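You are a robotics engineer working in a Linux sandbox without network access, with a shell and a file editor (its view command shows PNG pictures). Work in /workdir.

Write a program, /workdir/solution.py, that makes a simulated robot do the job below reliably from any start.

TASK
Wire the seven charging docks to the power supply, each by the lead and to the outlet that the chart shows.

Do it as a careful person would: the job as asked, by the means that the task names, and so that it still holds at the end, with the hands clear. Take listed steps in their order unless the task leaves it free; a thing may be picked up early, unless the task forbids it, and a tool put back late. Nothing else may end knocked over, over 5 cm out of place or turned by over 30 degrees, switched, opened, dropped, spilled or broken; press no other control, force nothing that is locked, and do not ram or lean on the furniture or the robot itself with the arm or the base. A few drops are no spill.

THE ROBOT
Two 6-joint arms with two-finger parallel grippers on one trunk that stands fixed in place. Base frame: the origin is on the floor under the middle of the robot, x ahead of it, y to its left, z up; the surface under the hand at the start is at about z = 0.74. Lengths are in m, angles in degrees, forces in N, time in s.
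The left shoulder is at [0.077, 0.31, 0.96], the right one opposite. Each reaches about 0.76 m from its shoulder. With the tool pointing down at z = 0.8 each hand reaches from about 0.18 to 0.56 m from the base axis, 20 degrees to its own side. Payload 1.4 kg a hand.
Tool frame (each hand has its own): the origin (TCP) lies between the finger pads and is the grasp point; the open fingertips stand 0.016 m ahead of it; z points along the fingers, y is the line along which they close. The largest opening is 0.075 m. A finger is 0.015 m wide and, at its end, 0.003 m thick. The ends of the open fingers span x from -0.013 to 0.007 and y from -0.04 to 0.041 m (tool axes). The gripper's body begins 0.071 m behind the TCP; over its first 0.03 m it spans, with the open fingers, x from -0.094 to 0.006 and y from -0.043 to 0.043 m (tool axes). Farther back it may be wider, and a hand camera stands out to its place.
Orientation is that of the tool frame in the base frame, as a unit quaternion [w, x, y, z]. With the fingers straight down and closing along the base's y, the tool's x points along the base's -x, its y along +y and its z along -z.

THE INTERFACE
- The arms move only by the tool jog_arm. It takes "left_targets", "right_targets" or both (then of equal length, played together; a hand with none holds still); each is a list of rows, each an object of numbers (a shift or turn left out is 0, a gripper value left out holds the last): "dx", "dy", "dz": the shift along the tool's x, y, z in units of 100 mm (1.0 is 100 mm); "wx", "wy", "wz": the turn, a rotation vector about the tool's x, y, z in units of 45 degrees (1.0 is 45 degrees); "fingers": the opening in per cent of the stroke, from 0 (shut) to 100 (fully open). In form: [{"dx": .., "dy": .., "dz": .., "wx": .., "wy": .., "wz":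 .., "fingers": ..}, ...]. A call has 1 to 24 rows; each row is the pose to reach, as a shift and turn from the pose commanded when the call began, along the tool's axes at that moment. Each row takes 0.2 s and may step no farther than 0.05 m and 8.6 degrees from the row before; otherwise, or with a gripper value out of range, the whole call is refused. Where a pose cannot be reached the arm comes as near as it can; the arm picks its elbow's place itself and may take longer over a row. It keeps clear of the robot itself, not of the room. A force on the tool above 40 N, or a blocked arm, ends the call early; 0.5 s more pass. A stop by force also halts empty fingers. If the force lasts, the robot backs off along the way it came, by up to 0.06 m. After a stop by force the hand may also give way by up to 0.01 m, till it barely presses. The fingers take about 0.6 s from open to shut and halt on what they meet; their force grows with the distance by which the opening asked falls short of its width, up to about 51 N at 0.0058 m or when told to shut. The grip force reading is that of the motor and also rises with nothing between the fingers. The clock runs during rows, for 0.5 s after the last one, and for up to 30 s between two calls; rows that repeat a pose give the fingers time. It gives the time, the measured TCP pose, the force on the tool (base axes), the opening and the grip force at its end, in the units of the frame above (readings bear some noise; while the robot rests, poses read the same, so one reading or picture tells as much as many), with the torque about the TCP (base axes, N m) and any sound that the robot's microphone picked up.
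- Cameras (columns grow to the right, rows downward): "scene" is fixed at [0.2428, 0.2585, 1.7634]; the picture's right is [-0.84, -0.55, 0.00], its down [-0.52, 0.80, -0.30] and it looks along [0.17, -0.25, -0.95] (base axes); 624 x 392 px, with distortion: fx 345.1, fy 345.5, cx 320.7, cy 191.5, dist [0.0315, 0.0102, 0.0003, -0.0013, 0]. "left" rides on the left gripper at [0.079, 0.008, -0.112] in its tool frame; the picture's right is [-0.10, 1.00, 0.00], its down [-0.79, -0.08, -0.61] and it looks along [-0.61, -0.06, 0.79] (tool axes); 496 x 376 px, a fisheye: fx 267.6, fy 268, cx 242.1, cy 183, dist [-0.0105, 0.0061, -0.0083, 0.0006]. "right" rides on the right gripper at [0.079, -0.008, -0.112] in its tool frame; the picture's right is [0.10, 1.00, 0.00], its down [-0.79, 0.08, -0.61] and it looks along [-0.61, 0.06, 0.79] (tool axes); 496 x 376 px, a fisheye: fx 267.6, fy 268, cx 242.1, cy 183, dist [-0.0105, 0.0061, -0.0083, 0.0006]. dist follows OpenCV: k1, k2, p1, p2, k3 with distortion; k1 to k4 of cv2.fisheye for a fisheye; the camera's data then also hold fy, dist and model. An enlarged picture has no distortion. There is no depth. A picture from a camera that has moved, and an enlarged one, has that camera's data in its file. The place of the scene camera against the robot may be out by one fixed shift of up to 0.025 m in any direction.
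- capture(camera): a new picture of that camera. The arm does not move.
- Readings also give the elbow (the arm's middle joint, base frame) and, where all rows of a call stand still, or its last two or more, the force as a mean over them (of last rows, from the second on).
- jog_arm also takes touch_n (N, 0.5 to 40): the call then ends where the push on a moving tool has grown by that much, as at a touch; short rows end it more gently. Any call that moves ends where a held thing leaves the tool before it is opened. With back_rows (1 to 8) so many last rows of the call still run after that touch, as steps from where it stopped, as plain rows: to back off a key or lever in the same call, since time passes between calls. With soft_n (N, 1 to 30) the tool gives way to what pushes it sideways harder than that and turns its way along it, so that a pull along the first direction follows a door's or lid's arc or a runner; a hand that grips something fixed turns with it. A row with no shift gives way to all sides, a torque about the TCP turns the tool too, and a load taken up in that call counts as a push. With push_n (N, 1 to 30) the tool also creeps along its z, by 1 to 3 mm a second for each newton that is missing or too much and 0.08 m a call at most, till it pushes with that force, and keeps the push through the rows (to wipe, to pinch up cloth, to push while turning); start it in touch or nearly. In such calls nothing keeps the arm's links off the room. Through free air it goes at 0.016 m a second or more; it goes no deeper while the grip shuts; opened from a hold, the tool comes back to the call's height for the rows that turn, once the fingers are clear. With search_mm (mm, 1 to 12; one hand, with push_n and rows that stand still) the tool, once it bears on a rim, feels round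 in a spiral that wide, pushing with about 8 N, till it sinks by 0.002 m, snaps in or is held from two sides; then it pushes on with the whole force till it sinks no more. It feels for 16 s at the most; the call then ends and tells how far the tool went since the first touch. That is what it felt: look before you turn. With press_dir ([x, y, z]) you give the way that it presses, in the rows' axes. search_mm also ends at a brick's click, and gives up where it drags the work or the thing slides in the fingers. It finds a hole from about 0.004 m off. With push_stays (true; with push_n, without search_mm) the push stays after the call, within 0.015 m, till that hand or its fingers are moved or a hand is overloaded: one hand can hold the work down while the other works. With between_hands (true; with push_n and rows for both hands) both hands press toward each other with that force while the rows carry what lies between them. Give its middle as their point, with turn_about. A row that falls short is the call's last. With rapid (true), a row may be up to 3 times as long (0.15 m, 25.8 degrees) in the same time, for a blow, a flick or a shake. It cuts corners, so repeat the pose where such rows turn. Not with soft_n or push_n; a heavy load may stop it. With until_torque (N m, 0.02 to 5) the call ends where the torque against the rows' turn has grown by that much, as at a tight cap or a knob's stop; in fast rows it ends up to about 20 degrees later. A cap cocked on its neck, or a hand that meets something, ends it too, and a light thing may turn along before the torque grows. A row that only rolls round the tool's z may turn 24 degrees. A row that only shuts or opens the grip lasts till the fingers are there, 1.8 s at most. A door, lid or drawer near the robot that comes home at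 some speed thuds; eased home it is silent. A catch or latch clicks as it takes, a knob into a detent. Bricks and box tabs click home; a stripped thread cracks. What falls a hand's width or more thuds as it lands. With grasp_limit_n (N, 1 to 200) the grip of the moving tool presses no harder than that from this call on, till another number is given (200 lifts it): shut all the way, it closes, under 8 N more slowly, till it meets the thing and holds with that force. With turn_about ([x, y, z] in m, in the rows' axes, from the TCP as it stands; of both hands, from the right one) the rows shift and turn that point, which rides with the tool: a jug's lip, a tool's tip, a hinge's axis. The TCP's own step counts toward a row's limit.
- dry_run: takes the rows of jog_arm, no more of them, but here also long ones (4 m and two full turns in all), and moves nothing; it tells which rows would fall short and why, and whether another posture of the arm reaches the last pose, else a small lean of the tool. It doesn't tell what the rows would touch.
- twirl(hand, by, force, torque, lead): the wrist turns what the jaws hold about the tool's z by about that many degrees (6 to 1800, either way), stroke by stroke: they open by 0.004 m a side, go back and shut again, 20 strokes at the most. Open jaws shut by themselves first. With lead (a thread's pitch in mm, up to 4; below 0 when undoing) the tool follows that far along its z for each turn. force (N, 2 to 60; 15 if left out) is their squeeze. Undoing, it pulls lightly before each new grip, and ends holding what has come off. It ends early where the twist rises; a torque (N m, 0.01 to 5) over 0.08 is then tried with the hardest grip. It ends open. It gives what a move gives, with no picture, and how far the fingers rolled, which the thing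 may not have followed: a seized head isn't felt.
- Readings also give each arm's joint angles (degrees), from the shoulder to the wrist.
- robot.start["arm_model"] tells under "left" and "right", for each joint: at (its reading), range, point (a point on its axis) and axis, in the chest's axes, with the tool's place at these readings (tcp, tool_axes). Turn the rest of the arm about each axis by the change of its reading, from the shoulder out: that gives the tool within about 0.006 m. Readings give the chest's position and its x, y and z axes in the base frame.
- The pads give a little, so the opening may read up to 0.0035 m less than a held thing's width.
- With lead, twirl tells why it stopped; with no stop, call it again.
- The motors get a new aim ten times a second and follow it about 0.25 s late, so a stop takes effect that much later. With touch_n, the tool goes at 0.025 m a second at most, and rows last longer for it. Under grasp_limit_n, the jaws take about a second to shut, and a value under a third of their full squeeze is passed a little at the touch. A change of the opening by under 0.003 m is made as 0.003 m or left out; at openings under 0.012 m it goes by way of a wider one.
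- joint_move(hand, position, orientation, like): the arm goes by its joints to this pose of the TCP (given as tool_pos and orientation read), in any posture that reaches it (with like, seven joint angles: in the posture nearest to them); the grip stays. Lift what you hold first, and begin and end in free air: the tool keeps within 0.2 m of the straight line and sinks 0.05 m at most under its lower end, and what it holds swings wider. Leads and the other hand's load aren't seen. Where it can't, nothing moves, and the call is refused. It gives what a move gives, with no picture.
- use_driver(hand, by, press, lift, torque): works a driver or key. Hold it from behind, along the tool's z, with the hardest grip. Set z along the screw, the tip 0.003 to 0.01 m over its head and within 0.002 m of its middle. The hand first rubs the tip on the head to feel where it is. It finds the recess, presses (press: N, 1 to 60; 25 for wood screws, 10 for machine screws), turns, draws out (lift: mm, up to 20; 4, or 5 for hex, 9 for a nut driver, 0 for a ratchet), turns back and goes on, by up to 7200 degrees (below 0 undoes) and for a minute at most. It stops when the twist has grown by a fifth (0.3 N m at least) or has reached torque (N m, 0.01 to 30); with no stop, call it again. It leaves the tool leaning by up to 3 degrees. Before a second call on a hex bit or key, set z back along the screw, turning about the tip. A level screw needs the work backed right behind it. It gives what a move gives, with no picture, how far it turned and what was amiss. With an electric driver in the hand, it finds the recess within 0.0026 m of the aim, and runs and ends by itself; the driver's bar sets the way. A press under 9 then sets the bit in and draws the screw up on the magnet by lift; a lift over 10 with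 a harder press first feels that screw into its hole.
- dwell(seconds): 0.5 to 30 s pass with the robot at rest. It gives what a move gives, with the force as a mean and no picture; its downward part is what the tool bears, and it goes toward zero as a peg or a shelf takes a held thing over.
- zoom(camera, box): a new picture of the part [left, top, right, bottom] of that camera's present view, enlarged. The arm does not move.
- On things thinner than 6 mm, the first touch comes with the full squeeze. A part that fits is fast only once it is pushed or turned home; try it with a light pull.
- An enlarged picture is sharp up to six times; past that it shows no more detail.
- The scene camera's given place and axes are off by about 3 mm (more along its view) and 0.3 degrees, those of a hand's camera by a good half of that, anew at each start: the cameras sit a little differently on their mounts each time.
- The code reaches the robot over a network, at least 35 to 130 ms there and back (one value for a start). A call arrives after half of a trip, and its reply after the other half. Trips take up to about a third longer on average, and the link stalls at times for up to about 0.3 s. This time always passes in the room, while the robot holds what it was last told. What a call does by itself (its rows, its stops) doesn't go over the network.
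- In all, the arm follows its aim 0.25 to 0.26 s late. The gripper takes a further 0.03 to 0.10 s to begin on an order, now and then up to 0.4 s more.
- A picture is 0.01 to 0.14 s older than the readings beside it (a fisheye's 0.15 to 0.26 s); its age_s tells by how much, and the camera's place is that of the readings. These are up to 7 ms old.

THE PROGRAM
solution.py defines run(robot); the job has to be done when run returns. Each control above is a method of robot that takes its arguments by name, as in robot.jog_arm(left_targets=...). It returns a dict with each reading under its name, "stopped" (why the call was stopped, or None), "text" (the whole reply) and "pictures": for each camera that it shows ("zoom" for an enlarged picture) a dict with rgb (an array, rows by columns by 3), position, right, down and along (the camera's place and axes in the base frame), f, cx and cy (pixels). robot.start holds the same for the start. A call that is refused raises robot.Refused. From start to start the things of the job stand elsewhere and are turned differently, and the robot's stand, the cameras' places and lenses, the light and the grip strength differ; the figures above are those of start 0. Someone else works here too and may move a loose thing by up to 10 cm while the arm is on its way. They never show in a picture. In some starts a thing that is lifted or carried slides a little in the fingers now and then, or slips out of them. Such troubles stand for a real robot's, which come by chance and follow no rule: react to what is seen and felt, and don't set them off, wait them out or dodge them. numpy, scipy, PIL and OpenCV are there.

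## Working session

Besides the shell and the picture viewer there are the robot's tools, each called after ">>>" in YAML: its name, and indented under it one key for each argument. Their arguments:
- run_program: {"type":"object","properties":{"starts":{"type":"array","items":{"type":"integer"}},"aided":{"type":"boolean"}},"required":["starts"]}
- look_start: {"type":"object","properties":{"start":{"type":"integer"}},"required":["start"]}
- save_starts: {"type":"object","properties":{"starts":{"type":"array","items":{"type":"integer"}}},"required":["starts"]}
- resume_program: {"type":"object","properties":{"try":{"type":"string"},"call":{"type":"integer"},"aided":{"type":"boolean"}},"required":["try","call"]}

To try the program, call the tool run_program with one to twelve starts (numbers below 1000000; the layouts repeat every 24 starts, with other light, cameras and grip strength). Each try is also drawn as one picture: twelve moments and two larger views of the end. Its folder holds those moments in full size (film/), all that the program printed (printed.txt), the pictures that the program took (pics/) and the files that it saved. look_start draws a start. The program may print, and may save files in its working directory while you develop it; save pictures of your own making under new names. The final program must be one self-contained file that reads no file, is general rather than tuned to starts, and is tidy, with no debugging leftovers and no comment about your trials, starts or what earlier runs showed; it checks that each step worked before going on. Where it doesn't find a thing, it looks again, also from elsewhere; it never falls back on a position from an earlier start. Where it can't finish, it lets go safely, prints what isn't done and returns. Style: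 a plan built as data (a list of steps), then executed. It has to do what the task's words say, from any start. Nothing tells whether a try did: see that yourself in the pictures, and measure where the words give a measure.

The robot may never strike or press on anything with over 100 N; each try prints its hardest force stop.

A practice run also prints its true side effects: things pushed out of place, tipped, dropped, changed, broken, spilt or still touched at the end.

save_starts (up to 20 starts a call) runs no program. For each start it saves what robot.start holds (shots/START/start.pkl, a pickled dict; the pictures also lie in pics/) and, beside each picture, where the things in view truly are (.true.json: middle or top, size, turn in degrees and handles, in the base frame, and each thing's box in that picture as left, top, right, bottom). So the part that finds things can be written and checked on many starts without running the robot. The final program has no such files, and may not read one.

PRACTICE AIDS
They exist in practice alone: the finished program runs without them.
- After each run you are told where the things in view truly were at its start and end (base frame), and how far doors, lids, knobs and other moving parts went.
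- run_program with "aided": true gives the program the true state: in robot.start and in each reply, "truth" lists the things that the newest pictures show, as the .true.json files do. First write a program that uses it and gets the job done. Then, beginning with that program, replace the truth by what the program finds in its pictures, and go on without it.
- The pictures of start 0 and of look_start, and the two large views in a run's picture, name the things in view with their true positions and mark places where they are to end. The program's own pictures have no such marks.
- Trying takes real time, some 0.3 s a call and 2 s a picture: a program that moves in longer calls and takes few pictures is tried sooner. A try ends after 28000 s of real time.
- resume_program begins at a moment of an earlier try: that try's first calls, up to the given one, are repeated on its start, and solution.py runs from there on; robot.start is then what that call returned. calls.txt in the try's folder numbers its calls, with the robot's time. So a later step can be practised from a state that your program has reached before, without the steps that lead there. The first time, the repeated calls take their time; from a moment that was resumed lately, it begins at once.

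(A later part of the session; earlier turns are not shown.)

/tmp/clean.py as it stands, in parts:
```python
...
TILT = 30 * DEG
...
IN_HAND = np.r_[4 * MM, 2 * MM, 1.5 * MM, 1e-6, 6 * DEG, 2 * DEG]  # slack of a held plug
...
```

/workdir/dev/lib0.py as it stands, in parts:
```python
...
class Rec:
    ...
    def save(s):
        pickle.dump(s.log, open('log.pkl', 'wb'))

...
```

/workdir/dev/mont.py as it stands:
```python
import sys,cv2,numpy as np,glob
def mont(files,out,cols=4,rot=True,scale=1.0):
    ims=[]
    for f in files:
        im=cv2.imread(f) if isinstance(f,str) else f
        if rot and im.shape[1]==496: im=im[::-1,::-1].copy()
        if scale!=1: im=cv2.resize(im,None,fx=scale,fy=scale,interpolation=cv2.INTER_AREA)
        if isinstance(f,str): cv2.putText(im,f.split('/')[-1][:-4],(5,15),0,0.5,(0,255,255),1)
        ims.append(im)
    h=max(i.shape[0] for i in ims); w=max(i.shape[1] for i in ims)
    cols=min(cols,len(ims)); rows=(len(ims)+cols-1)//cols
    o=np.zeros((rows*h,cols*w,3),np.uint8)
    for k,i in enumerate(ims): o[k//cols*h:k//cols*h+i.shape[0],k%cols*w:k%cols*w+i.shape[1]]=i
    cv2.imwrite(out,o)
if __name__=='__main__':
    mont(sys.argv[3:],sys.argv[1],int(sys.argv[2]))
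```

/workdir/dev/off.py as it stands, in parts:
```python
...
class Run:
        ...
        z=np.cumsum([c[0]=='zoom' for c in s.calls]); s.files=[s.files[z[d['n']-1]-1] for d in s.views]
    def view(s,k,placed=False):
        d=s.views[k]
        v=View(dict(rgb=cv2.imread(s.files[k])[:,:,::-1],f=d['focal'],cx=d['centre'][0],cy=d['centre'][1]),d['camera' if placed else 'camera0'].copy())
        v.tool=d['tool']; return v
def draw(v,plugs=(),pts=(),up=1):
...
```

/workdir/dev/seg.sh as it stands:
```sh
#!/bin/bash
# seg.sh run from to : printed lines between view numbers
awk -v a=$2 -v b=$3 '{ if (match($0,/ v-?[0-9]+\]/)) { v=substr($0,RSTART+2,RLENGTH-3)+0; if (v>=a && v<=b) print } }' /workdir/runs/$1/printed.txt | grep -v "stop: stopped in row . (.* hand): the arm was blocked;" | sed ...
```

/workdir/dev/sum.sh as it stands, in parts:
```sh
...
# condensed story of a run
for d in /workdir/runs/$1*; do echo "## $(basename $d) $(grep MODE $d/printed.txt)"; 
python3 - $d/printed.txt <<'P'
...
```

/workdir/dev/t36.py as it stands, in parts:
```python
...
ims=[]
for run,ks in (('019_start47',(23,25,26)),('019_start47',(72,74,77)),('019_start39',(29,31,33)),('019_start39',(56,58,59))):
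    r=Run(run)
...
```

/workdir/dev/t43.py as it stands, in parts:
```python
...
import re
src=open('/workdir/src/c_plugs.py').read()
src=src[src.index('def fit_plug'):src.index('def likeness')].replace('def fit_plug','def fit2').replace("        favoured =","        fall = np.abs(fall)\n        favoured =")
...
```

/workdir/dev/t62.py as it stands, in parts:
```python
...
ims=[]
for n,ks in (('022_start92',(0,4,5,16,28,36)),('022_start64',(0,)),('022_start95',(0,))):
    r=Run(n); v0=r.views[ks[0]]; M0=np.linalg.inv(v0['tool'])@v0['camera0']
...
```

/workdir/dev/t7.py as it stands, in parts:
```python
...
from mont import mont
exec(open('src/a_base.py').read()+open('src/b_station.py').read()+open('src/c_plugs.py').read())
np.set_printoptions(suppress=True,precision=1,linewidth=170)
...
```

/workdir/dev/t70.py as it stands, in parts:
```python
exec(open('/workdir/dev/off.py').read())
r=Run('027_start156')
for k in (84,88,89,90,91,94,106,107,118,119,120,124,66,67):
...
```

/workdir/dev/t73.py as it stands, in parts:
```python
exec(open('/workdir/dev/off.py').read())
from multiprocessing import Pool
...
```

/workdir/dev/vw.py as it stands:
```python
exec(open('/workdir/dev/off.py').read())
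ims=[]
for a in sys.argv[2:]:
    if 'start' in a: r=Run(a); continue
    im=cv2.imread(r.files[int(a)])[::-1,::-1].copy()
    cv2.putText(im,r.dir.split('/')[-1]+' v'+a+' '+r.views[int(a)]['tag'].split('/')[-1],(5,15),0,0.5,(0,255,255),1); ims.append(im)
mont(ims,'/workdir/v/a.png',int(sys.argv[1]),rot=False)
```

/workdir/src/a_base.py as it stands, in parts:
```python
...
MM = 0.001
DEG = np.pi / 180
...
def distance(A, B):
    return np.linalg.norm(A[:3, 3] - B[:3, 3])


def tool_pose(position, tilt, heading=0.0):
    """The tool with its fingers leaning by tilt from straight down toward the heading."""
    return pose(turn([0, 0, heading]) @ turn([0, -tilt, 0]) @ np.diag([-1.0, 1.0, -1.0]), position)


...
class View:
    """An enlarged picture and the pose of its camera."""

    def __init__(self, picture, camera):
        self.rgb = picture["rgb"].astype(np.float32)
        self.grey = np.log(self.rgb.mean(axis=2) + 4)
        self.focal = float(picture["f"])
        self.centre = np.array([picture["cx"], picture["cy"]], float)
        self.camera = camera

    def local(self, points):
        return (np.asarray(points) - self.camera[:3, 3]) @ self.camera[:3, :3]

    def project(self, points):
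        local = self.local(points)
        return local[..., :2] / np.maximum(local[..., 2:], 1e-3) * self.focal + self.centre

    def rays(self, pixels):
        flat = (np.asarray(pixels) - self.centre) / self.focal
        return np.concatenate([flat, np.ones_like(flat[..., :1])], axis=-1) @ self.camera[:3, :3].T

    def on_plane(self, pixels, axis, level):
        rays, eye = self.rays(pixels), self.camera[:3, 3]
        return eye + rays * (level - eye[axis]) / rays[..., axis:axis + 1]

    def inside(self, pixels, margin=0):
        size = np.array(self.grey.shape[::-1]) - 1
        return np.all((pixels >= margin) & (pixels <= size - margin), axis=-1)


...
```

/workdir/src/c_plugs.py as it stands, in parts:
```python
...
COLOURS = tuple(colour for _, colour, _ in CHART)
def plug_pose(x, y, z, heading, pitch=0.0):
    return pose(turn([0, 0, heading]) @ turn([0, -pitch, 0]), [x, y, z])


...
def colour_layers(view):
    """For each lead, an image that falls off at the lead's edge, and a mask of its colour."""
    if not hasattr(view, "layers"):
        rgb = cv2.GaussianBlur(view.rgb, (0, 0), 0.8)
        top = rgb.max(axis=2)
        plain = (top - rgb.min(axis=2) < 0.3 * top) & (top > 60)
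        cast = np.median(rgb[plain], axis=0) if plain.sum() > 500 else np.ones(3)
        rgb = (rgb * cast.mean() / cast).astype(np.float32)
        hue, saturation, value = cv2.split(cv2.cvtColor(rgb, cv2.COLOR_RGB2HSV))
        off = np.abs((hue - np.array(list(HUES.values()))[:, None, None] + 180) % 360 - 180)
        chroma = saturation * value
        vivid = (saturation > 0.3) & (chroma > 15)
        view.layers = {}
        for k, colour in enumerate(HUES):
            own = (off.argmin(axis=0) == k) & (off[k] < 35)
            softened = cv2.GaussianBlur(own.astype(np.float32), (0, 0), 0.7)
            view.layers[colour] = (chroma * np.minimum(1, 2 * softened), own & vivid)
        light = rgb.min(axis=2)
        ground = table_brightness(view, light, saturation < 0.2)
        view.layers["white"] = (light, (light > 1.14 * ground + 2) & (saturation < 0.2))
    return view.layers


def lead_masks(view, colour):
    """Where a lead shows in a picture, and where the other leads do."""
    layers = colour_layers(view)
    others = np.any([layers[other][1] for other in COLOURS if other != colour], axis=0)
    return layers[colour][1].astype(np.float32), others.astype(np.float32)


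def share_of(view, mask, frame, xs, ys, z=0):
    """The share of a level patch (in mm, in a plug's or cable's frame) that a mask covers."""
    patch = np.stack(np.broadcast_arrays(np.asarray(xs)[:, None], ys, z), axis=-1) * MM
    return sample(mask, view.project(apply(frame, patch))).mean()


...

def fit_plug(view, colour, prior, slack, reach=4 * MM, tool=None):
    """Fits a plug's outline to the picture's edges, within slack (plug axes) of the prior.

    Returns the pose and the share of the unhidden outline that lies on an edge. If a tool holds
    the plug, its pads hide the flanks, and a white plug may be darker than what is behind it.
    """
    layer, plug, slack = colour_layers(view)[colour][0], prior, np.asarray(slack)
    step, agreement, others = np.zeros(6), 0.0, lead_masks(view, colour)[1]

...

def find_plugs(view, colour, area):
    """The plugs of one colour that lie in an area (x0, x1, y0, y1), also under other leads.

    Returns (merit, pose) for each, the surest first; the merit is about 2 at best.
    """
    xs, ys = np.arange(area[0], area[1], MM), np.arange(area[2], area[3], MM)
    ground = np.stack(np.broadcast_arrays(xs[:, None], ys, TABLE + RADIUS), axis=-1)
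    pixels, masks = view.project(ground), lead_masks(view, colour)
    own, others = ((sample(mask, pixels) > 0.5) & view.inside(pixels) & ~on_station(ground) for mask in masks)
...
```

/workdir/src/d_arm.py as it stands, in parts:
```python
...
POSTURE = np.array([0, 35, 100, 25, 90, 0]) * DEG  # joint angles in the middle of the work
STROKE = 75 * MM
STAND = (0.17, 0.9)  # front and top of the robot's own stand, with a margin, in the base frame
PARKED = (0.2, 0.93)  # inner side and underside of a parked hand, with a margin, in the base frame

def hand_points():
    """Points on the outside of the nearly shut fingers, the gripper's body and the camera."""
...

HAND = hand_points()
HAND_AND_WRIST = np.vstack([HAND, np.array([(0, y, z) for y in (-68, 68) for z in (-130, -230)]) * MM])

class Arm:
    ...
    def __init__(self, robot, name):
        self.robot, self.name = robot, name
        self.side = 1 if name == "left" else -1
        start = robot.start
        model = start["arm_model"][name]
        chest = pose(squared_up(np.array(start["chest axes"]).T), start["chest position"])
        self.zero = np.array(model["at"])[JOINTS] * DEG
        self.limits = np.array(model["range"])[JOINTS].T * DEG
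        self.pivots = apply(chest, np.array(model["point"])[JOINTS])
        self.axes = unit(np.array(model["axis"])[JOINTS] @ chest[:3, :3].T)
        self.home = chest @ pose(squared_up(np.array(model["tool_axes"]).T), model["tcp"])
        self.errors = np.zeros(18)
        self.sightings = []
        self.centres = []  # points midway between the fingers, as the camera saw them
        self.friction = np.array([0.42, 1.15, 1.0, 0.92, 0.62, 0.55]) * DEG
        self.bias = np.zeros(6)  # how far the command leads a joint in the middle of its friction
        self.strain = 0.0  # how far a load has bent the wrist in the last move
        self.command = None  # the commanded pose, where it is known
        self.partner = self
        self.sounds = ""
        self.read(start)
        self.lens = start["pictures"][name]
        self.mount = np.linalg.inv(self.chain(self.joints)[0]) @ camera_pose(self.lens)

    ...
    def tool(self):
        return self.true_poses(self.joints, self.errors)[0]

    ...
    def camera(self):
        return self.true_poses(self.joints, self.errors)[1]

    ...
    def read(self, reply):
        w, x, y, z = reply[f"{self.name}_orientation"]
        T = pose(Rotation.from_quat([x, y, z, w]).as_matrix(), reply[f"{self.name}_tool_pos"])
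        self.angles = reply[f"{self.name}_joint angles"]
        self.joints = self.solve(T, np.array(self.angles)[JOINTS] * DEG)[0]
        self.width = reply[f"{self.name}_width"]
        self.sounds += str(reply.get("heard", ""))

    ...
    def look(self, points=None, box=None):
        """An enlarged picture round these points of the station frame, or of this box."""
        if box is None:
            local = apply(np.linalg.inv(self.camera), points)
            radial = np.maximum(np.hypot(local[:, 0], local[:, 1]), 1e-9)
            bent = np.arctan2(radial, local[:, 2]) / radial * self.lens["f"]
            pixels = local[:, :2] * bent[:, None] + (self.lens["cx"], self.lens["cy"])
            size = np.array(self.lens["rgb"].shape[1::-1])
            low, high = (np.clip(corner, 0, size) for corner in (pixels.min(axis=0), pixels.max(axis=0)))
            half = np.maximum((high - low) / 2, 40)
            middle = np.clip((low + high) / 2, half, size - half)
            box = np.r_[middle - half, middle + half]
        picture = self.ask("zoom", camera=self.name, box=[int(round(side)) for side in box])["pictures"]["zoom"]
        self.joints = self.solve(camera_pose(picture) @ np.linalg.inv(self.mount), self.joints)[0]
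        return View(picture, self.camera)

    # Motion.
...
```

```bash
cd /workdir; python3 - <<'E'
import re
p='src/a_base.py'; s=open(p).read()
s=s.replace('''    """An enlarged picture and the pose of its camera."""

    def __init__(self, picture, camera):
        self.rgb = picture["rgb"].astype(np.float32)
''','''    """An enlarged picture, evened out by a gain for each colour, and the pose of its camera."""

    def __init__(self, picture, camera, gain):
        self.rgb = (picture["rgb"] * gain).astype(np.float32)
''')
open(p,'w').write(s)
p='src/c_plugs.py'; s=open(p).read()
s=s.replace('''        top = rgb.max(axis=2)
        plain = (top - rgb.min(axis=2) < 0.3 * top) & (top > 60)
        cast = np.median(rgb[plain], axis=0) if plain.sum() > 500 else np.ones(3)
        rgb = (rgb * cast.mean() / cast).astype(np.float32)
''','')
open(p,'w').write(s)
p='src/d_arm.py'; s=open(p).read()
s=s.replace('''        self.sounds = ""
        self.read(start)
''','''        self.sounds = ""
        self.tones = []  # the middling colour of each picture; the bench and the station are grey
        self.read(start)
''')
s=s.replace('''        return View(picture, self.camera)
''','''        self.tones.append(np.median(picture["rgb"], axis=(0, 1)) + 1)
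        return View(picture, self.camera, even_gain(np.array(self.tones)))
''')
s=s.replace('''HAND = hand_points()
''','''def even_gain(tones):
    """The gain for each colour that takes out a camera's cast and gives it the usual brightness."""
    levels = tones.mean(axis=1, keepdims=True)
    return GREY / np.median(levels) / np.median(tones / levels, axis=0)


HAND = hand_points()
''')
s=s.replace('''STROKE = 75 * MM
''','''STROKE = 75 * MM
GREY = 100  # the middling brightness that pictures are brought to
''')
open(p,'w').write(s)
p='dev/off.py'; s=open(p).read()
s=s.replace('''        v=View(dict(rgb=cv2.imread(s.files[k])[:,:,::-1],f=d['focal'],cx=d['centre'][0],cy=d['centre'][1]),d['camera' if placed else 'camera0'].copy())
''','''        if not hasattr(s,'tones'):
            f=s.dir+'/tones.npy'
            if not os.path.exists(f): np.save(f,[np.median(cv2.imread(x)[:,:,::-1],axis=(0,1))+1 for x in s.files])
            s.tones=np.load(f)
        gain=even_gain(np.array([s.tones[j] for j in range(k+1) if s.views[j]['hand']==d['hand']]))
        v=View(s.picture(k),d['camera' if placed else 'camera0'].copy(),gain); v.gain=gain
''').replace('''    def view(s,k,placed=False):''','''    def picture(s,k):
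        d=s.views[k]; return dict(rgb=cv2.imread(s.files[k])[:,:,::-1],f=d['focal'],cx=d['centre'][0],cy=d['centre'][1])
    def view(s,k,placed=False):''')
open(p,'w').write(s)
E
cat > dev/t74.py <<'E'
exec(open('/workdir/dev/off.py').read())
import re
from multiprocessing import Pool
O={}
for f in sorted(glob.glob('/workdir/src_old27/[a-z]_*.py')): exec(compile(open(f).read(),f,'exec'),O)
def one(name):
    r=Run(name); out=[]
    txt=open(r.dir+'/printed.txt').read()
    for m in re.finditer(r'v(\d+)\] (survey \w+ (-?\d+)|held \(([-\d. ]+) h([-\d.]+) p([-\d.]+)\) ([\d.]+))(.*)',txt):
        k=int(m[1]); v=r.view(k); o=O['View'](r.picture(k),v.camera)
        if m[2].startswith('survey'):
            if k>22 and k%2: continue
            y=int(m[3])*MM; area=(-0.3,0.065,max(y-.17,-.385),min(y+.17,.425))
            for c in (COLOURS if k<22 else set(re.findall(r'([a-z]+)\(',m[8]))):
                a=O['find_plugs'](o,c,area)[:2]; b=find_plugs(v,c,area)[:2]
                out.append(('s',name,k,c,[(x,p[:3,3]) for x,p in a],[(x,p[:3,3]) for x,p in b]))
        else:
            p=np.array(m[4].split(),float)*MM; hold=np.linalg.inv(tool_pose([0,0,0],TILT))@plug_pose(*p,float(m[5])*DEG,float(m[6])*DEG)
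            plug=v.tool@hold
            c=max(COLOURS,key=lambda c:share_of(v,lead_masks(v,c)[0],plug,range(-13,-5),range(-3,4),3)-0.5*(c=='white'))
            if share_of(v,lead_masks(v,c)[0],plug,range(-13,-5),range(-3,4),3)<0.3: c='white'
            a=O['fit_plug'](o,c,plug,IN_HAND,tool=v.tool); b=fit_plug(v,c,plug,IN_HAND,tool=v.tool)
            out.append(('h',name,k,c,a[1],b[1],distance(a[0],b[0])*1000))
    return out
names=['027_start156','027_start162','022_start89','023_start134','025_start139','022_start92','019_start39','027_start165','027_start150','027_start181','026_start149','021_start52']
with Pool(2) as p: R=sum(p.map(one,names,1),[])
pickle.dump(R,open('/workdir/dev/t74.pkl','wb'))
for n in names:
    H=np.array([x[4:] for x in R if x[0]=='h' and x[1]==n]); S=[x for x in R if x[0]=='s' and x[1]==n]
    both=[(a,b) for x in S for a,p in x[4] for b,q in x[5] if np.linalg.norm(p-q)<5*MM]
    lost=[(x[2],x[3],round(a,2)) for x in S for a,p in x[4] if all(np.linalg.norm(p-q)>=5*MM for b,q in x[5])]
    new=[(x[2],x[3],round(a,2)) for x in S for a,p in x[5] if all(np.linalg.norm(p-q)>=5*MM for b,q in x[4])]
    print(n,'held',len(H),H.mean(0),'min',H.min(0)[:2],'maxd %.1f'%H[:,2].max(),'| survey',len(both),np.mean(both,0),'lost',str(lost).replace('np.float64',''),'new',str(new).replace('np.float64',''))
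E
time python3 dev/t74.py
```

```text
027_start156 held 61 [0.64 0.88 0.73] min [0.1  0.52] maxd 3.4 | survey 44 [1.9  1.94] lost [] new [(18, 'white', (1.99)), (18, 'white', (1.95)), (19, 'white', (1.73))]
027_start162 held 33 [0.86 0.86 0.01] min [0.69 0.69] maxd 0.1 | survey 43 [1.95 1.94] lost [] new [(8, 'blue', (1.33))]
022_start89 held 36 [0.9  0.9  0.01] min [0.66 0.66] maxd 0.1 | survey 53 [1.95 1.95] lost [(8, 'blue', (1.37))] new [(8, 'blue', (1.22))]
023_start134 held 42 [0.86 0.85 0.01] min [0.08 0.08] maxd 0.1 | survey 66 [1.9 1.9] lost [(54, 'blue', (1.29))] new [(54, 'blue', (1.65))]
025_start139 held 16 [0.79 0.79 0.25] min [0.07 0.1 ] maxd 0.6 | survey 26 [1.5  1.53] lost [(3, 'orange', (1.58)), (24, 'blue', (1.56))] new [(3, 'orange', (1.4)), (24, 'blue', (1.26))]
022_start92 held 40 [0.89 0.89 0.02] min [0.5 0.5] maxd 0.1 | survey 55 [1.93 1.93] lost [(16, 'yellow', (1.43))] new [(16, 'yellow', (1.28))]
019_start39 held 36 [0.88 0.88 0.01] min [0.75 0.75] maxd 0.1 | survey 28 [1.89 1.88] lost [(20, 'yellow', (1.54))] new [(20, 'yellow', (1.53))]
027_start165 held 33 [0.85 0.85 0.02] min [0.38 0.38] maxd 0.1 | survey 54 [1.83 1.83] lost [] new [(9, 'red', (1.24)), (19, 'white', (1.6))]
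027_start150 held 38 [0.84 0.85 0.02] min [0.27 0.29] maxd 0.1 | survey 52 [1.93 1.93] lost [(112, 'yellow', (1.71))] new [(112, 'yellow', (1.17))]
027_start181 held 43 [0.86 0.86 0.01] min [0.05 0.05] maxd 0.1 | survey 45 [1.86 1.86] lost [(20, 'yellow', (1.26))] new [(20, 'yellow', (1.27))]
026_start149 held 46 [0.9  0.9  0.02] min [0.62 0.62] maxd 0.1 | survey 59 [1.9 1.9] lost [] new []
021_start52 held 33 [0.87 0.87 0.02] min [0.25 0.25] maxd 0.2 | survey 47 [1.94 1.94] lost [] new []
real	3m6.710s
user	5m41.400s
sys	0m8.833s
```

```bash
cd /workdir; cat > dev/t75.py <<'E'
exec(open('/workdir/dev/off.py').read())
R=pickle.load(open('/workdir/dev/casts.pkl','rb'))
out=[]
for d,hand,*_ in R:
    f=f'/workdir/runs/{d}/pics/000_{hand}.png'
    if not os.path.exists(f): continue
    im=cv2.imread(f).astype(np.float32); g=im.mean(axis=2)
    hp=g-cv2.GaussianBlur(g,(0,0),1.5); m=(g>np.percentile(g,40))
    noise=1.48*np.median(np.abs(hp[m]))/np.median(g[m])*100
    gr=lambda s:np.hypot(*np.gradient(cv2.GaussianBlur(g,(0,0),s)))
    a,b=gr(0.5),gr(2.5); e=b>np.percentile(b,98)
    out.append((noise,np.percentile(a[e],90)/np.percentile(b[e],90),d,hand))
A=np.array([o[:2] for o in out]); print(np.percentile(A,[0,1,5,25,50,75,95,99,100],axis=0).T)
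print(sorted(out)[-4:]); print(sorted(out,key=lambda o:o[1])[:4])
E
python3 dev/t75.py; grep -n "survey left" runs/023_start134/printed.txt | head -3; python3 dev/vw.py 4 023_start134 8 9 60 022_start92 8 027_start162 18 61 62 66
```

```text
[[0.64 0.66 0.72 1.03 1.3  1.79 2.34 2.88 3.02]
 [2.02 2.05 2.1  2.45 2.65 2.94 3.23 3.32 3.34]]
[(np.float32(2.8613548), np.float32(2.8249876), '023_start131', 'left'), (np.float32(2.879924), np.float32(2.021035), '017_start9', 'left'), (np.float32(2.8858607), np.float32(2.6758146), '022_start61', 'left'), (np.float32(3.0189466), np.float32(2.1043856), '026_start152', 'left')]
[(np.float32(1.7467208), np.float32(2.0193028), '022_start64', 'left'), (np.float32(2.879924), np.float32(2.021035), '017_start9', 'left'), (np.float32(1.4408691), np.float32(2.0535161), '018_start29', 'left'), (np.float32(0.75390035), np.float32(2.0555048), '026_start152', 'right')]
3:[c21 v8] survey left 70 green(-106.9 16.7 -19.3 h-9.2 p-6.8) yellow(-69.7 70.4 -19.1 h-35.3 p-6.1) yellow(-50.6 114.2 -19.1 h-37.3 p-6.3)
4:[c23 v9] survey left 230 red(-169.9 293.6 -19.9 h35.1 p-6.6) red(-148.6 258.4 -19.7 h32.6 p-6.4) blue(18.1 251.7 -18.9 h-31.0 p-5.9) blue(-8.6 214.2 -19.1 h-32.4 p-6.4) yellow(-70.2 70.0 -18.0 h-35.1 p-2.1)
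9:[c47 v20] survey left 233 blue(-8.4 213.4 -19.0 h-32.3 p-6.1) blue(18.3 251.0 -18.9 h-30.5 p-5.9)
```

View /workdir/v/a.png

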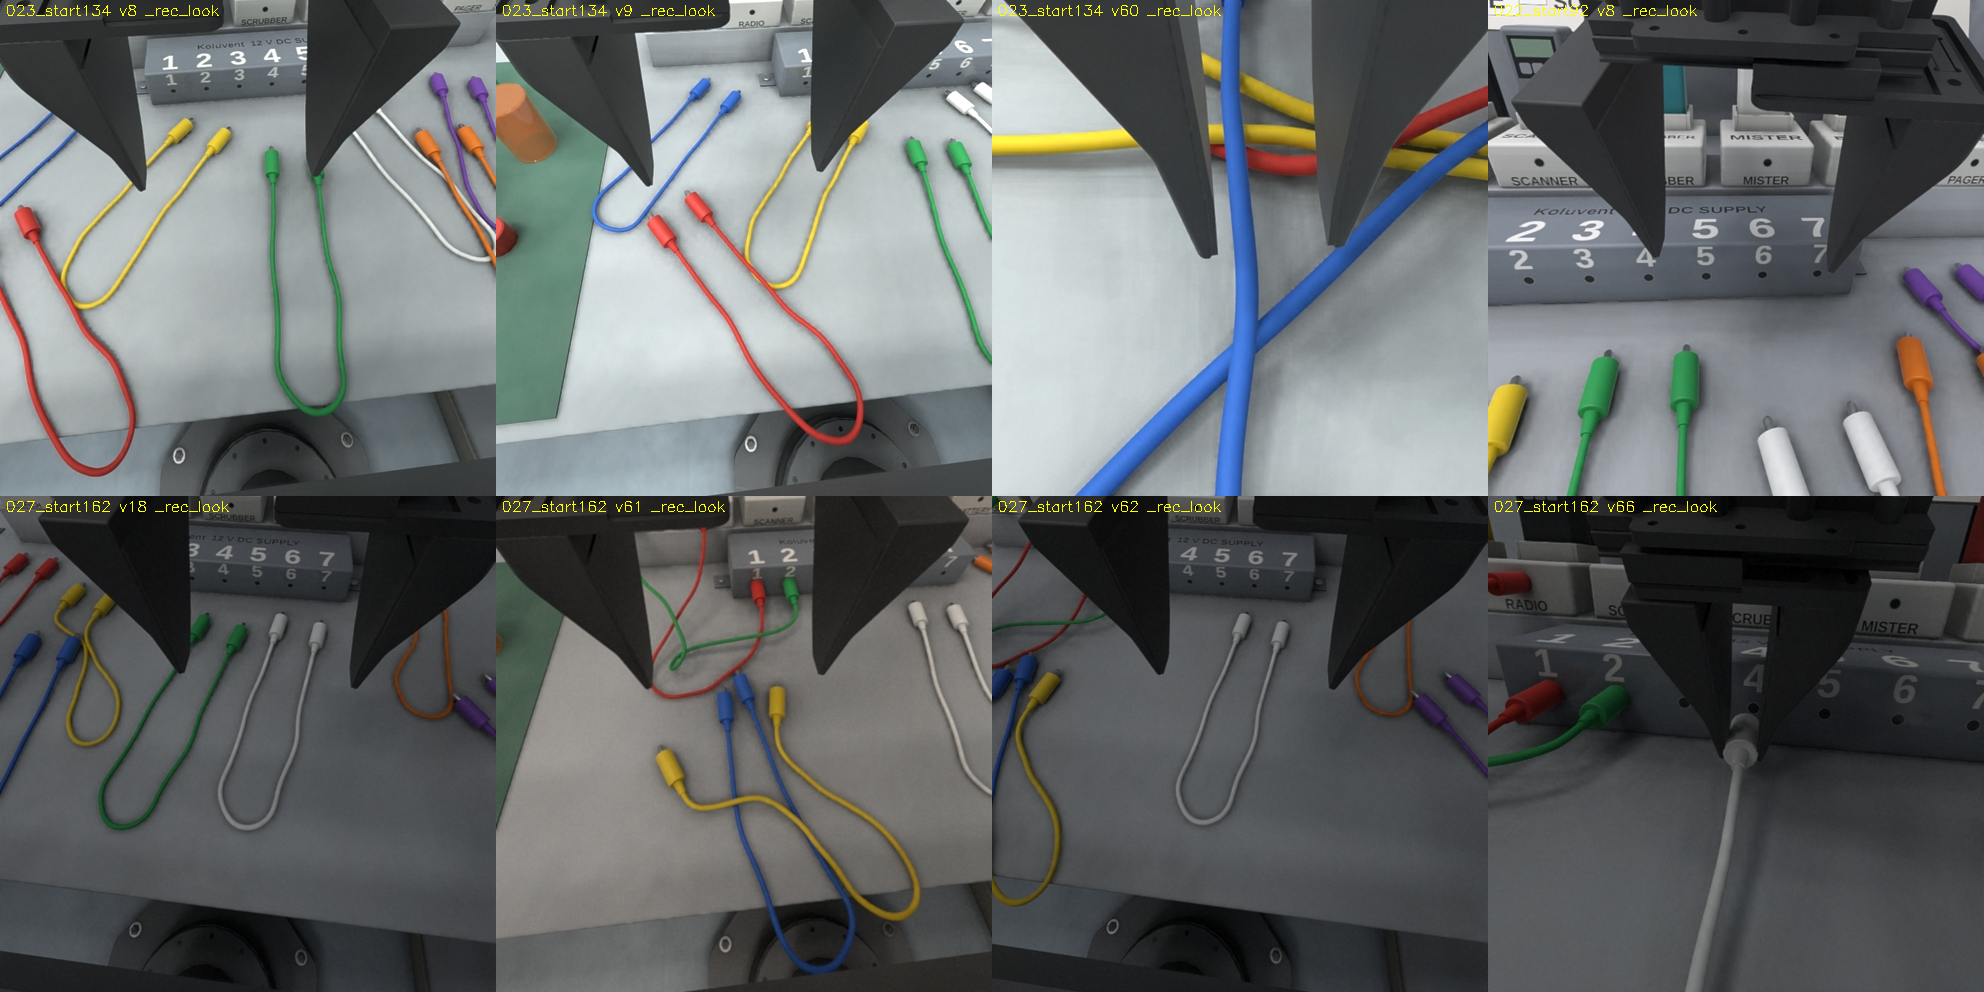

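```bash
cd /workdir; cat > dev/t76.py <<'E'
exec(open('/workdir/dev/off.py').read())
import re
from multiprocessing import Pool
CASES=[(40,(1,1,1)),(170,(1,1,1)),(190,(1,1,1)),(150,(1.2,1,0.8)),(100,(0.72,1,1.28))]
def alter(r,k,level,cast):
    v=r.view(k); pic=r.picture(k); f=level/100*np.array(cast)
    pic['rgb']=np.clip(np.round(v.rgb*f),0,255); w=View(pic,v.camera,1/f); return v,w
def one(name):
    r=Run(name); out=[]
    txt=open(r.dir+'/printed.txt').read()
    ms=[(int(m[1]),m[2]) for m in re.finditer(r'v(\d+)\] survey \w+ -?\d+(.*)',txt)]
    jobs=[(k,c) for k,t in ms for c in set(re.findall(r'([a-z]+)\(',t)) if c=='white' or k<20]
    jobs+=[(k+1,'white') for k,t in ms if k>22 and 'white' in t]+[(k+2,'white') for k,t in ms if k>22 and 'white' in t]
    for k,c in jobs:
        area=(-0.3,0.065,-0.385,0.425); a=None
        for case in CASES:
            v,w=alter(r,k,*case)
            a=a if a is not None else [x for x in find_plugs(v,c,area)[:2] if x[0]>1.6]; b=find_plugs(w,c,area)[:2]
            for m,p in a:
                hit=[(distance(p,q),n) for n,q in b if distance(p,q)<5*MM]
                out.append((case,c=='white',bool(hit),hit[0][1]-m if hit else 0,hit[0][0]*1000 if hit else 0))
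    return out
names=['027_start150','027_start181','026_start149','021_start52','027_start154','027_start160']
with Pool(2) as p: R=sum(p.map(one,names,1),[])
for case in CASES:
    for white in (0,1):
        A=np.array([x[2:] for x in R if x[0]==case and x[1]==white],float); print(case,'white' if white else 'other',len(A),A.mean(0))
E
time python3 dev/t76.py
```

```text
(40, (1, 1, 1)) other 101 [1.   0.   0.06]
(40, (1, 1, 1)) white 70 [ 1.   -0.    0.03]
(170, (1, 1, 1)) other 101 [ 1.  -0.   0.6]
(170, (1, 1, 1)) white 70 [ 0.7  -0.03  0.23]
(190, (1, 1, 1)) other 101 [ 0.97 -0.01  0.88]
(190, (1, 1, 1)) white 70 [ 0.36 -0.05  0.24]
(150, (1.2, 1, 0.8)) other 101 [ 0.98 -0.    0.52]
(150, (1.2, 1, 0.8)) white 70 [ 0.41 -0.02  0.19]
(100, (0.72, 1, 1.28)) other 101 [1.   0.   0.03]
(100, (0.72, 1, 1.28)) white 70 [ 1.   -0.    0.03]
real	1m12.235s
user	2m19.270s
sys	0m3.185s
```

```bash
cd /workdir; cat > dev/t77.py <<'E'
src=open('/workdir/dev/t76.py').read()
head,tail=src.split("names=[")
exec(head)
CASES[:]=[(150,(1,1,1)),(170,(1,1,1)),(190,(1,1,1)),(150,(1.2,1,0.8))]
BOOST=float(sys.argv[1])
def alter(r,k,level,cast):
    v=r.view(k); pic=r.picture(k); f=level/100*np.array(cast)
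    raw=np.clip(np.round(v.rgb*f),0,255); ev=raw/f
    pic['rgb']=np.where(raw>=254,BOOST*ev.max(axis=2,keepdims=True),ev)
    w=View(pic,v.camera,np.ones(3)); return v,w
exec("names=["+tail)
E
for b in 1.0 1.08 1.15; do echo $b; python3 dev/t77.py $b; done
```

```text
1.0
(150, (1, 1, 1)) other 101 [ 1.   -0.    0.31]
(150, (1, 1, 1)) white 70 [ 0.97 -0.02  0.14]
(170, (1, 1, 1)) other 101 [ 1.  -0.   0.6]
(170, (1, 1, 1)) white 70 [ 0.7  -0.03  0.24]
(190, (1, 1, 1)) other 101 [ 0.97 -0.01  0.88]
(190, (1, 1, 1)) white 70 [ 0.36 -0.05  0.24]
(150, (1.2, 1, 0.8)) other 101 [ 0.98 -0.    0.54]
(150, (1.2, 1, 0.8)) white 70 [ 1.   -0.    0.02]
1.08
(150, (1, 1, 1)) other 101 [ 1.   -0.    0.22]
(150, (1, 1, 1)) white 70 [ 1.   -0.    0.11]
(170, (1, 1, 1)) other 101 [ 1.   -0.    0.49]
(170, (1, 1, 1)) white 70 [ 0.84 -0.01  0.16]
(190, (1, 1, 1)) other 101 [ 0.98 -0.01  0.72]
(190, (1, 1, 1)) white 70 [ 0.53 -0.02  0.22]
(150, (1.2, 1, 0.8)) other 101 [ 1.   -0.    0.48]
(150, (1.2, 1, 0.8)) white 70 [ 1.   -0.    0.03]
1.15
(150, (1, 1, 1)) other 101 [ 0.99 -0.    0.21]
(150, (1, 1, 1)) white 70 [1.   0.01 0.15]
(170, (1, 1, 1)) other 101 [1.   0.   0.45]
(170, (1, 1, 1)) white 70 [ 0.96 -0.    0.22]
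(190, (1, 1, 1)) other 101 [ 1.   -0.01  0.71]
(190, (1, 1, 1)) white 70 [ 0.64 -0.02  0.29]
(150, (1.2, 1, 0.8)) other 101 [ 1.   -0.    0.45]
(150, (1.2, 1, 0.8)) white 70 [ 1.   -0.    0.04]
```

```bash
cd /workdir; python3 - <<'E'
p='src/a_base.py'; s=open(p).read()
s=s.replace('''        self.rgb = (picture["rgb"] * gain).astype(np.float32)
        self.grey = np.log(self.rgb.mean(axis=2) + 4)
''','''        evened = (picture["rgb"] * gain).astype(np.float32)
        glare = 1.15 * evened.max(axis=2, keepdims=True)  # stands in for values that are off the scale
        self.rgb = np.where(picture["rgb"] >= 254, glare, evened)
        self.grey = np.log(evened.mean(axis=2) + 4)
''')
open(p,'w').write(s)
E
cat > dev/t78.py <<'E'
exec(open('/workdir/dev/off.py').read())
r=Run('023_start134')
im=r.picture(9)['rgb']; print(im[92:110:2,450:470:2,1]); print(np.bincount(im.ravel())[-14:])
ims=[]
for k in (8,9,60):
    v=r.view(k); ims.append(np.clip(v.rgb[:,:,::-1]*1.3,0,255).astype(np.uint8)); ims.append(cv2.cvtColor(colour_layers(v)['white'][1].astype(np.uint8)*255,cv2.COLOR_GRAY2BGR))
r=Run('027_start156')
for k in (66,90,120):
    v=r.view(k); ims.append(np.clip(v.rgb[:,:,::-1]*1.3,0,255).astype(np.uint8)); ims.append(cv2.cvtColor(colour_layers(v)['white'][1].astype(np.uint8)*255+colour_layers(v)['purple'][1].astype(np.uint8)*120+colour_layers(v)['blue'][1].astype(np.uint8)*60,cv2.COLOR_GRAY2BGR))
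mont(ims,'/workdir/v/a.png',6,rot=True)
E
python3 dev/t78.py
```

```text
[[129 129 126 128 128 132 130 133 133 135]
 [130 128 129 128 130 131 133 132 133 134]
 [131 129 129 130 132 131 134 131 134 134]
 [131 131 132 132 131 132 132 133 134 133]
 [132 132 132 131 131 131 131 131 134 133]
 [132 132 133 132 131 131 131 132 133 134]
 [133 133 133 133 131 129 131 133 133 133]
 [134 136 134 133 132 130 132 132 132 133]
 [134 133 133 134 133 131 133 133 134 133]]
[ 128   84   95   82   78   81   89   77   76   52   81   96  340 2170]
```

View /workdir/v/a.png

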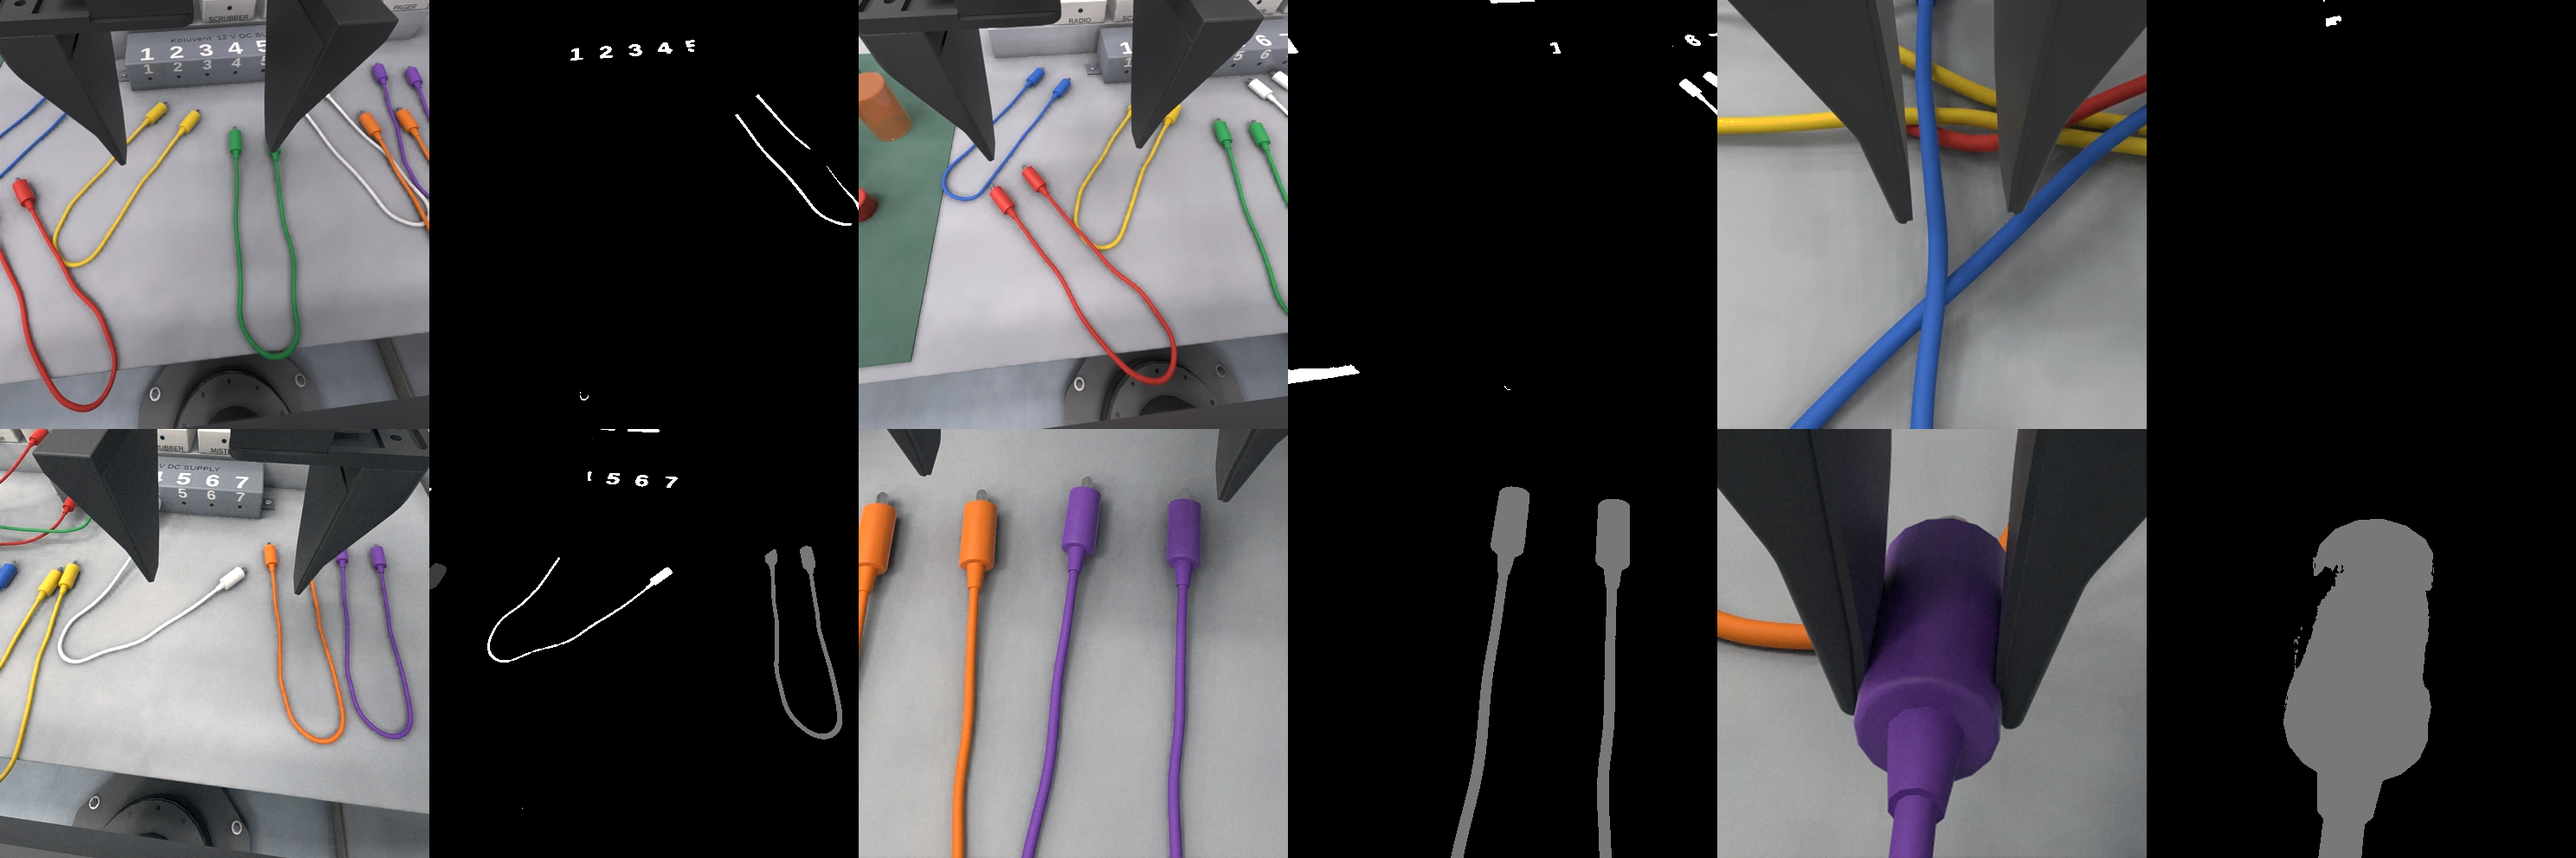

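```bash
cd /workdir; dev/seg.sh 027_start156 211 214 170; echo; dev/seg.sh 027_start150 126 165 150 | grep -v "haul\|near\|poke\|hover\|crossing" | head -90
```

```text
[c1063 v211] survey right -293 purple(-206.6 -278.5 -17.8 h1.5 p-0.4) purple(-215.0 -314.6 -17.9 h0.2 p-1.4)
[c1065 v212] crossing 145
[c1065 v212] crossing 145
[c1065 v212] choice move right 2.03 (-203.9 -278.0 -17.9 h2.1 p3.0) 2 place (-203.9 -278.0 -17.9 h2.1 p3.0) hold (4.7 0.0 -13.9 h0.0 p27.0)
[c1068 v213] hover (-203.3 -277.3 -18.0 h1.4 p3.2) 0.71 (-208.0 -278.1 -12.3 h1.8 p3.1) 0.65 (-210.4 -278.9 -6.0 h1.3 p2.8) 0.43 (-203.0 -276.1 -18.4 h-4.1 p0.9) 0.43
[c1071 v213] down 0.2 [-0.53 -0.15 0.2 ]
[c1072 v213] grip 0.0136
[c1074 v214] held (4.6 -0.6 -14.9 h-1.3 p20.1) 0.65 heel [-2.41 0.6 -1.18] expected [-2.27 0. -1.33] w 0.0136
[c1074 v214] fit False draped False
[c1074 v214] draw out -210.0
[c1074 v214] TROUBLE the right arm does not reach that high
[c1075 v214] stop: out of reach, approached as far as the arm can: row 4 (row 4: the arm would meet the robot's body; short by 0.007 m and 5.0 degrees)
[c1079 v214] ===== wire ('purple', 'outlet 5', 'battery dock')
[c1079 v214] ===== connect ('outlet 5',)

[c662 v126] held (12.1 -0.1 -11.4 h-0.4 p2.1) 0.91 heel [-9.48 0.06 -5.11] expected [-10. 0. -4.77] w 0.0133
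[c662 v126] socket True [ 0. -0.35 -0.88] tip [-13.72 -0.29 1.07] bias [-0.11 0.1 -0.21 -0.18 0.02 -0.13] elbow 108
[c668 v126] push (4, 4) [ 6.96 -1.22 1.79] 0.0133 
[c669 v126] push (8, 11, 11) [12.67 -3.58 2.88] 0.0133 
[c670 v126] push (11, 15, 18, 20, 20) [11.8 -0.24 1.7 ] 0.0133 
[c672 v126] push (12, 18, 23, 26, 26) [16.82 -0.91 2.59] 0.0133 snap
[c676 v126] ===== connect ('scrubber dock',)
[c678 v127] survey right -30 blue(-44.5 31.6 -18.7 h-30.4 p-5.0)
[c680 v128] choice insert right 0.07 (-44.6 30.3 -19.3 h-33.3 p-1.0) 1 place (-44.6 30.3 -19.3 h-33.3 p-1.0) hold (14.0 0.0 -11.0 h0.0 p0.0)
[c686 v129] down 3.3 [2.27 3.32 1.51]
[c687 v129] grip 0.0137
[c689 v130] held (15.7 -0.4 -11.8 h-0.1 p2.0) 0.67 heel [-13.03 0.33 -4.55] expected [-11.7 0. -4.58] w 0.0133
[c689 v130] fit True draped False
[c696 v132] held (16.1 -0.2 -11.8 h-0.4 p1.4) 0.23 heel [-13.4 0.12 -4.75] expected [-13.03 0.33 -4.55] w 0.0133
[c696 v132] TROUBLE the blue plug sits badly in the fingers
[c701 v132] ===== wire ('blue', 'outlet 3', 'scrubber dock')
[c701 v132] ===== connect ('scrubber dock',)
[c703 v133] shortfalls {'outlet 1': [0.1], 'outlet 2': [-0.1], 'outlet 3': [1.8], 'outlet 4': [-0.1], 'outlet 5': [0.0], 'radio dock': [-0.2], 'scanne
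[c705 v134] survey right -30 blue(-42.0 1.9 -18.0 h-29.9 p-3.8)
[c707 v135] choice tug right 0.29 (-42.3 1.7 -18.5 h-30.9 p-4.7) 1 place (-100.6 26.8 -22.7 h-23.9 p0.0) hold (5.7 0.0 -9.4 h0.0 p27.0)
[c707 v135] tug blue (-140.0 20.0 -17.5 h-30.0 p0.0)
[c710 v136] cable -2.0 0.9
[c714 v136] down 3.9 [1.47 0.24 3.48]
[c715 v136] grip 0.0007
[c724 v137] survey right -5 blue(-165.9 38.1 -18.8 h-78.6 p-1.0)
[c726 v138] choice move left 0.28 (-168.9 38.5 -19.0 h-81.7 p2.9) 1 place (-168.9 38.5 -19.0 h-81.7 p2.9) hold (11.0 0.0 -11.0 h0.0 p0.0)
[c736 v139] down -1.4 [-2.44 1.38 -1.43]
[c737 v139] grip 0.0133
[c739 v140] held (11.0 0.2 -9.8 h-0.5 p3.2) 0.94 heel [-8.53 -0.28 -6.62] expected [-9.64 0. -7.04] w 0.0133
[c739 v140] fit False draped False
[c739 v140] put blue (-125.0 70.0 -17.5 h0.0 p0.0)
[c749 v141] survey right 45 blue(-143.4 54.9 -18.7 h-76.3 p0.4)
[c751 v142] choice insert right 0.14 (-122.8 61.3 -19.1 h-25.3 p-5.4) 1 place (-122.8 61.3 -19.1 h-25.3 p-5.4) hold (9.0 0.0 -11.0 h0.0 p0.0)
[c756 v143] down 0.4 [-1.1 1.11 0.36]
[c757 v143] grip 0.0133
[c759 v144] held (10.1 -0.1 -10.2 h-0.4 p1.7) 0.88 heel [-7.51 0.05 -6.43] expected [-7.58 0. -5.85] w 0.0133
[c759 v144] fit True draped False
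[c767 v146] held (9.3 -0.1 -9.7 h-0.5 p1.1) 0.88 heel [-6.61 0.05 -7. ] expected [-7.51 0.06 -6.43] w 0.0133
[c767 v146] socket True [ 0. -0.43 -0.07] tip [-13.84 0.82 -0.6 ] bias [ 0.04 -0.23 -0.09 -0.45 0.1 -0.04] elbow 90
[c775 v146] push (4, 4) [ 7.41 -1.19 1.35] 0.0133 
[c776 v146] push (8, 11, 11) [12.03 -3.2 2.83] 0.0133 
[c777 v146] push (11, 15, 18, 20, 20) [16.17 -0.56 1.68] 0.0133 snap
[c781 v146] ===== check_all ()
[c792 v150] shortfalls {'battery dock': [-0.1, -0.2], 'mister dock': [0.1, 0.1], 'outlet 1': [0.1, 0.2], 'outlet 2': [-0.1, -0.2], 'outlet 3': [], 'ou
[c792 v150] ===== wire ('blue', 'outlet 3', 'scrubber dock')
[c792 v150] ===== connect ('outlet 3',)
[c794 v151] survey right 37 blue(-92.9 30.8 -17.3 h176.8 p-3.3)
[c796 v152] choice move right 0.50 (-92.1 29.2 -14.9 h176.6 p-1.8) 1 place (-92.1 29.2 -14.9 h176.6 p-1.8) hold (11.0 0.0 -11.0 h180.0 p-0.0)
[c802 v153] down 0.8 [2.99 1.96 0.83]
[c803 v153] grip 0.0137
[c805 v154] held (7.2 -0.3 -11.2 h179.5 p-11.4) 0.85 heel [ 5.43 -0.26 -4.72] expected [ 4.63 0. -5.41] w 0.0133
[c805 v154] fit False draped False
[c805 v154] put blue (-125.0 80.0 -17.5 h-30.0 p0.0)
[c816 v155] survey right 67 blue(-111.4 72.7 -17.9 h-83.7 p-5.2)
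[c818 v156] choice insert left 0.03 (-110.8 70.7 -18.8 h-84.8 p-4.0) 1 place (-110.8 70.7 -18.8 h-84.8 p-4.0) hold (14.2 0.0 -12.5 h0.0 p-6.0)
[c824 v157] down 1.2 [0.04 0.45 1.19]
[c825 v157] grip 0.0137
[c827 v158] held (11.9 0.4 -13.7 h1.2 p-4.1) 0.7 heel [-8.89 -0.17 -3.82] expected [-10.5 0. -4.55] w 0.0133
[c827 v158] fit True draped False
[c835 v160] held (12.3 0.1 -13.8 h0.7 p-4.5) 0.62 heel [-9.21 -0. -3.79] expected [-8.9 -0.14 -3.82] w 0.0133
[c835 v160] socket False [ 0. 0. -0.6] tip [-11.07 1.17 1.84] bias [-0.05 -0.1 0.02 -0.87 0.37 0.18] elbow 71
[c840 v160] push (4, 4) [7.39 2.11 0.73] 0.0133 
[c841 v160] push (8, 11, 11) [10.99 4.08 1.94] 0.0133 
[c842 v160] push (11, 15, 18, 20, 20) [21.01 6.38 3.36] 0.0133 snap
[c855 v164] shortfalls {'battery dock': [-0.0, -0.2], 'mister dock': [0.1, 0.0], 'outlet 1': [-0.0, 0.1], 'outlet 2': [-0.1, -0.1], 'outlet 3': [-0.2,
[c855 v164] ===== reseat ('outlet 4', np.float64(0.0015774466021348868))
```

```bash
cd /workdir; python3 dev/vw.py 4 027_start150 127 130 132 133 137 141 146 147 148 151 152 165; sed -i 's/^mont(ims/ims=[cv2.resize(i,(400,400),interpolation=cv2.INTER_AREA) for i in ims] if len(ims)>8 else ims\nmont(ims/' dev/vw.py;  python3 dev/vw.py 4 027_start150 127 130 132 133 137 141 146 147 148 151 152 165
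```

```text
(no output)
```

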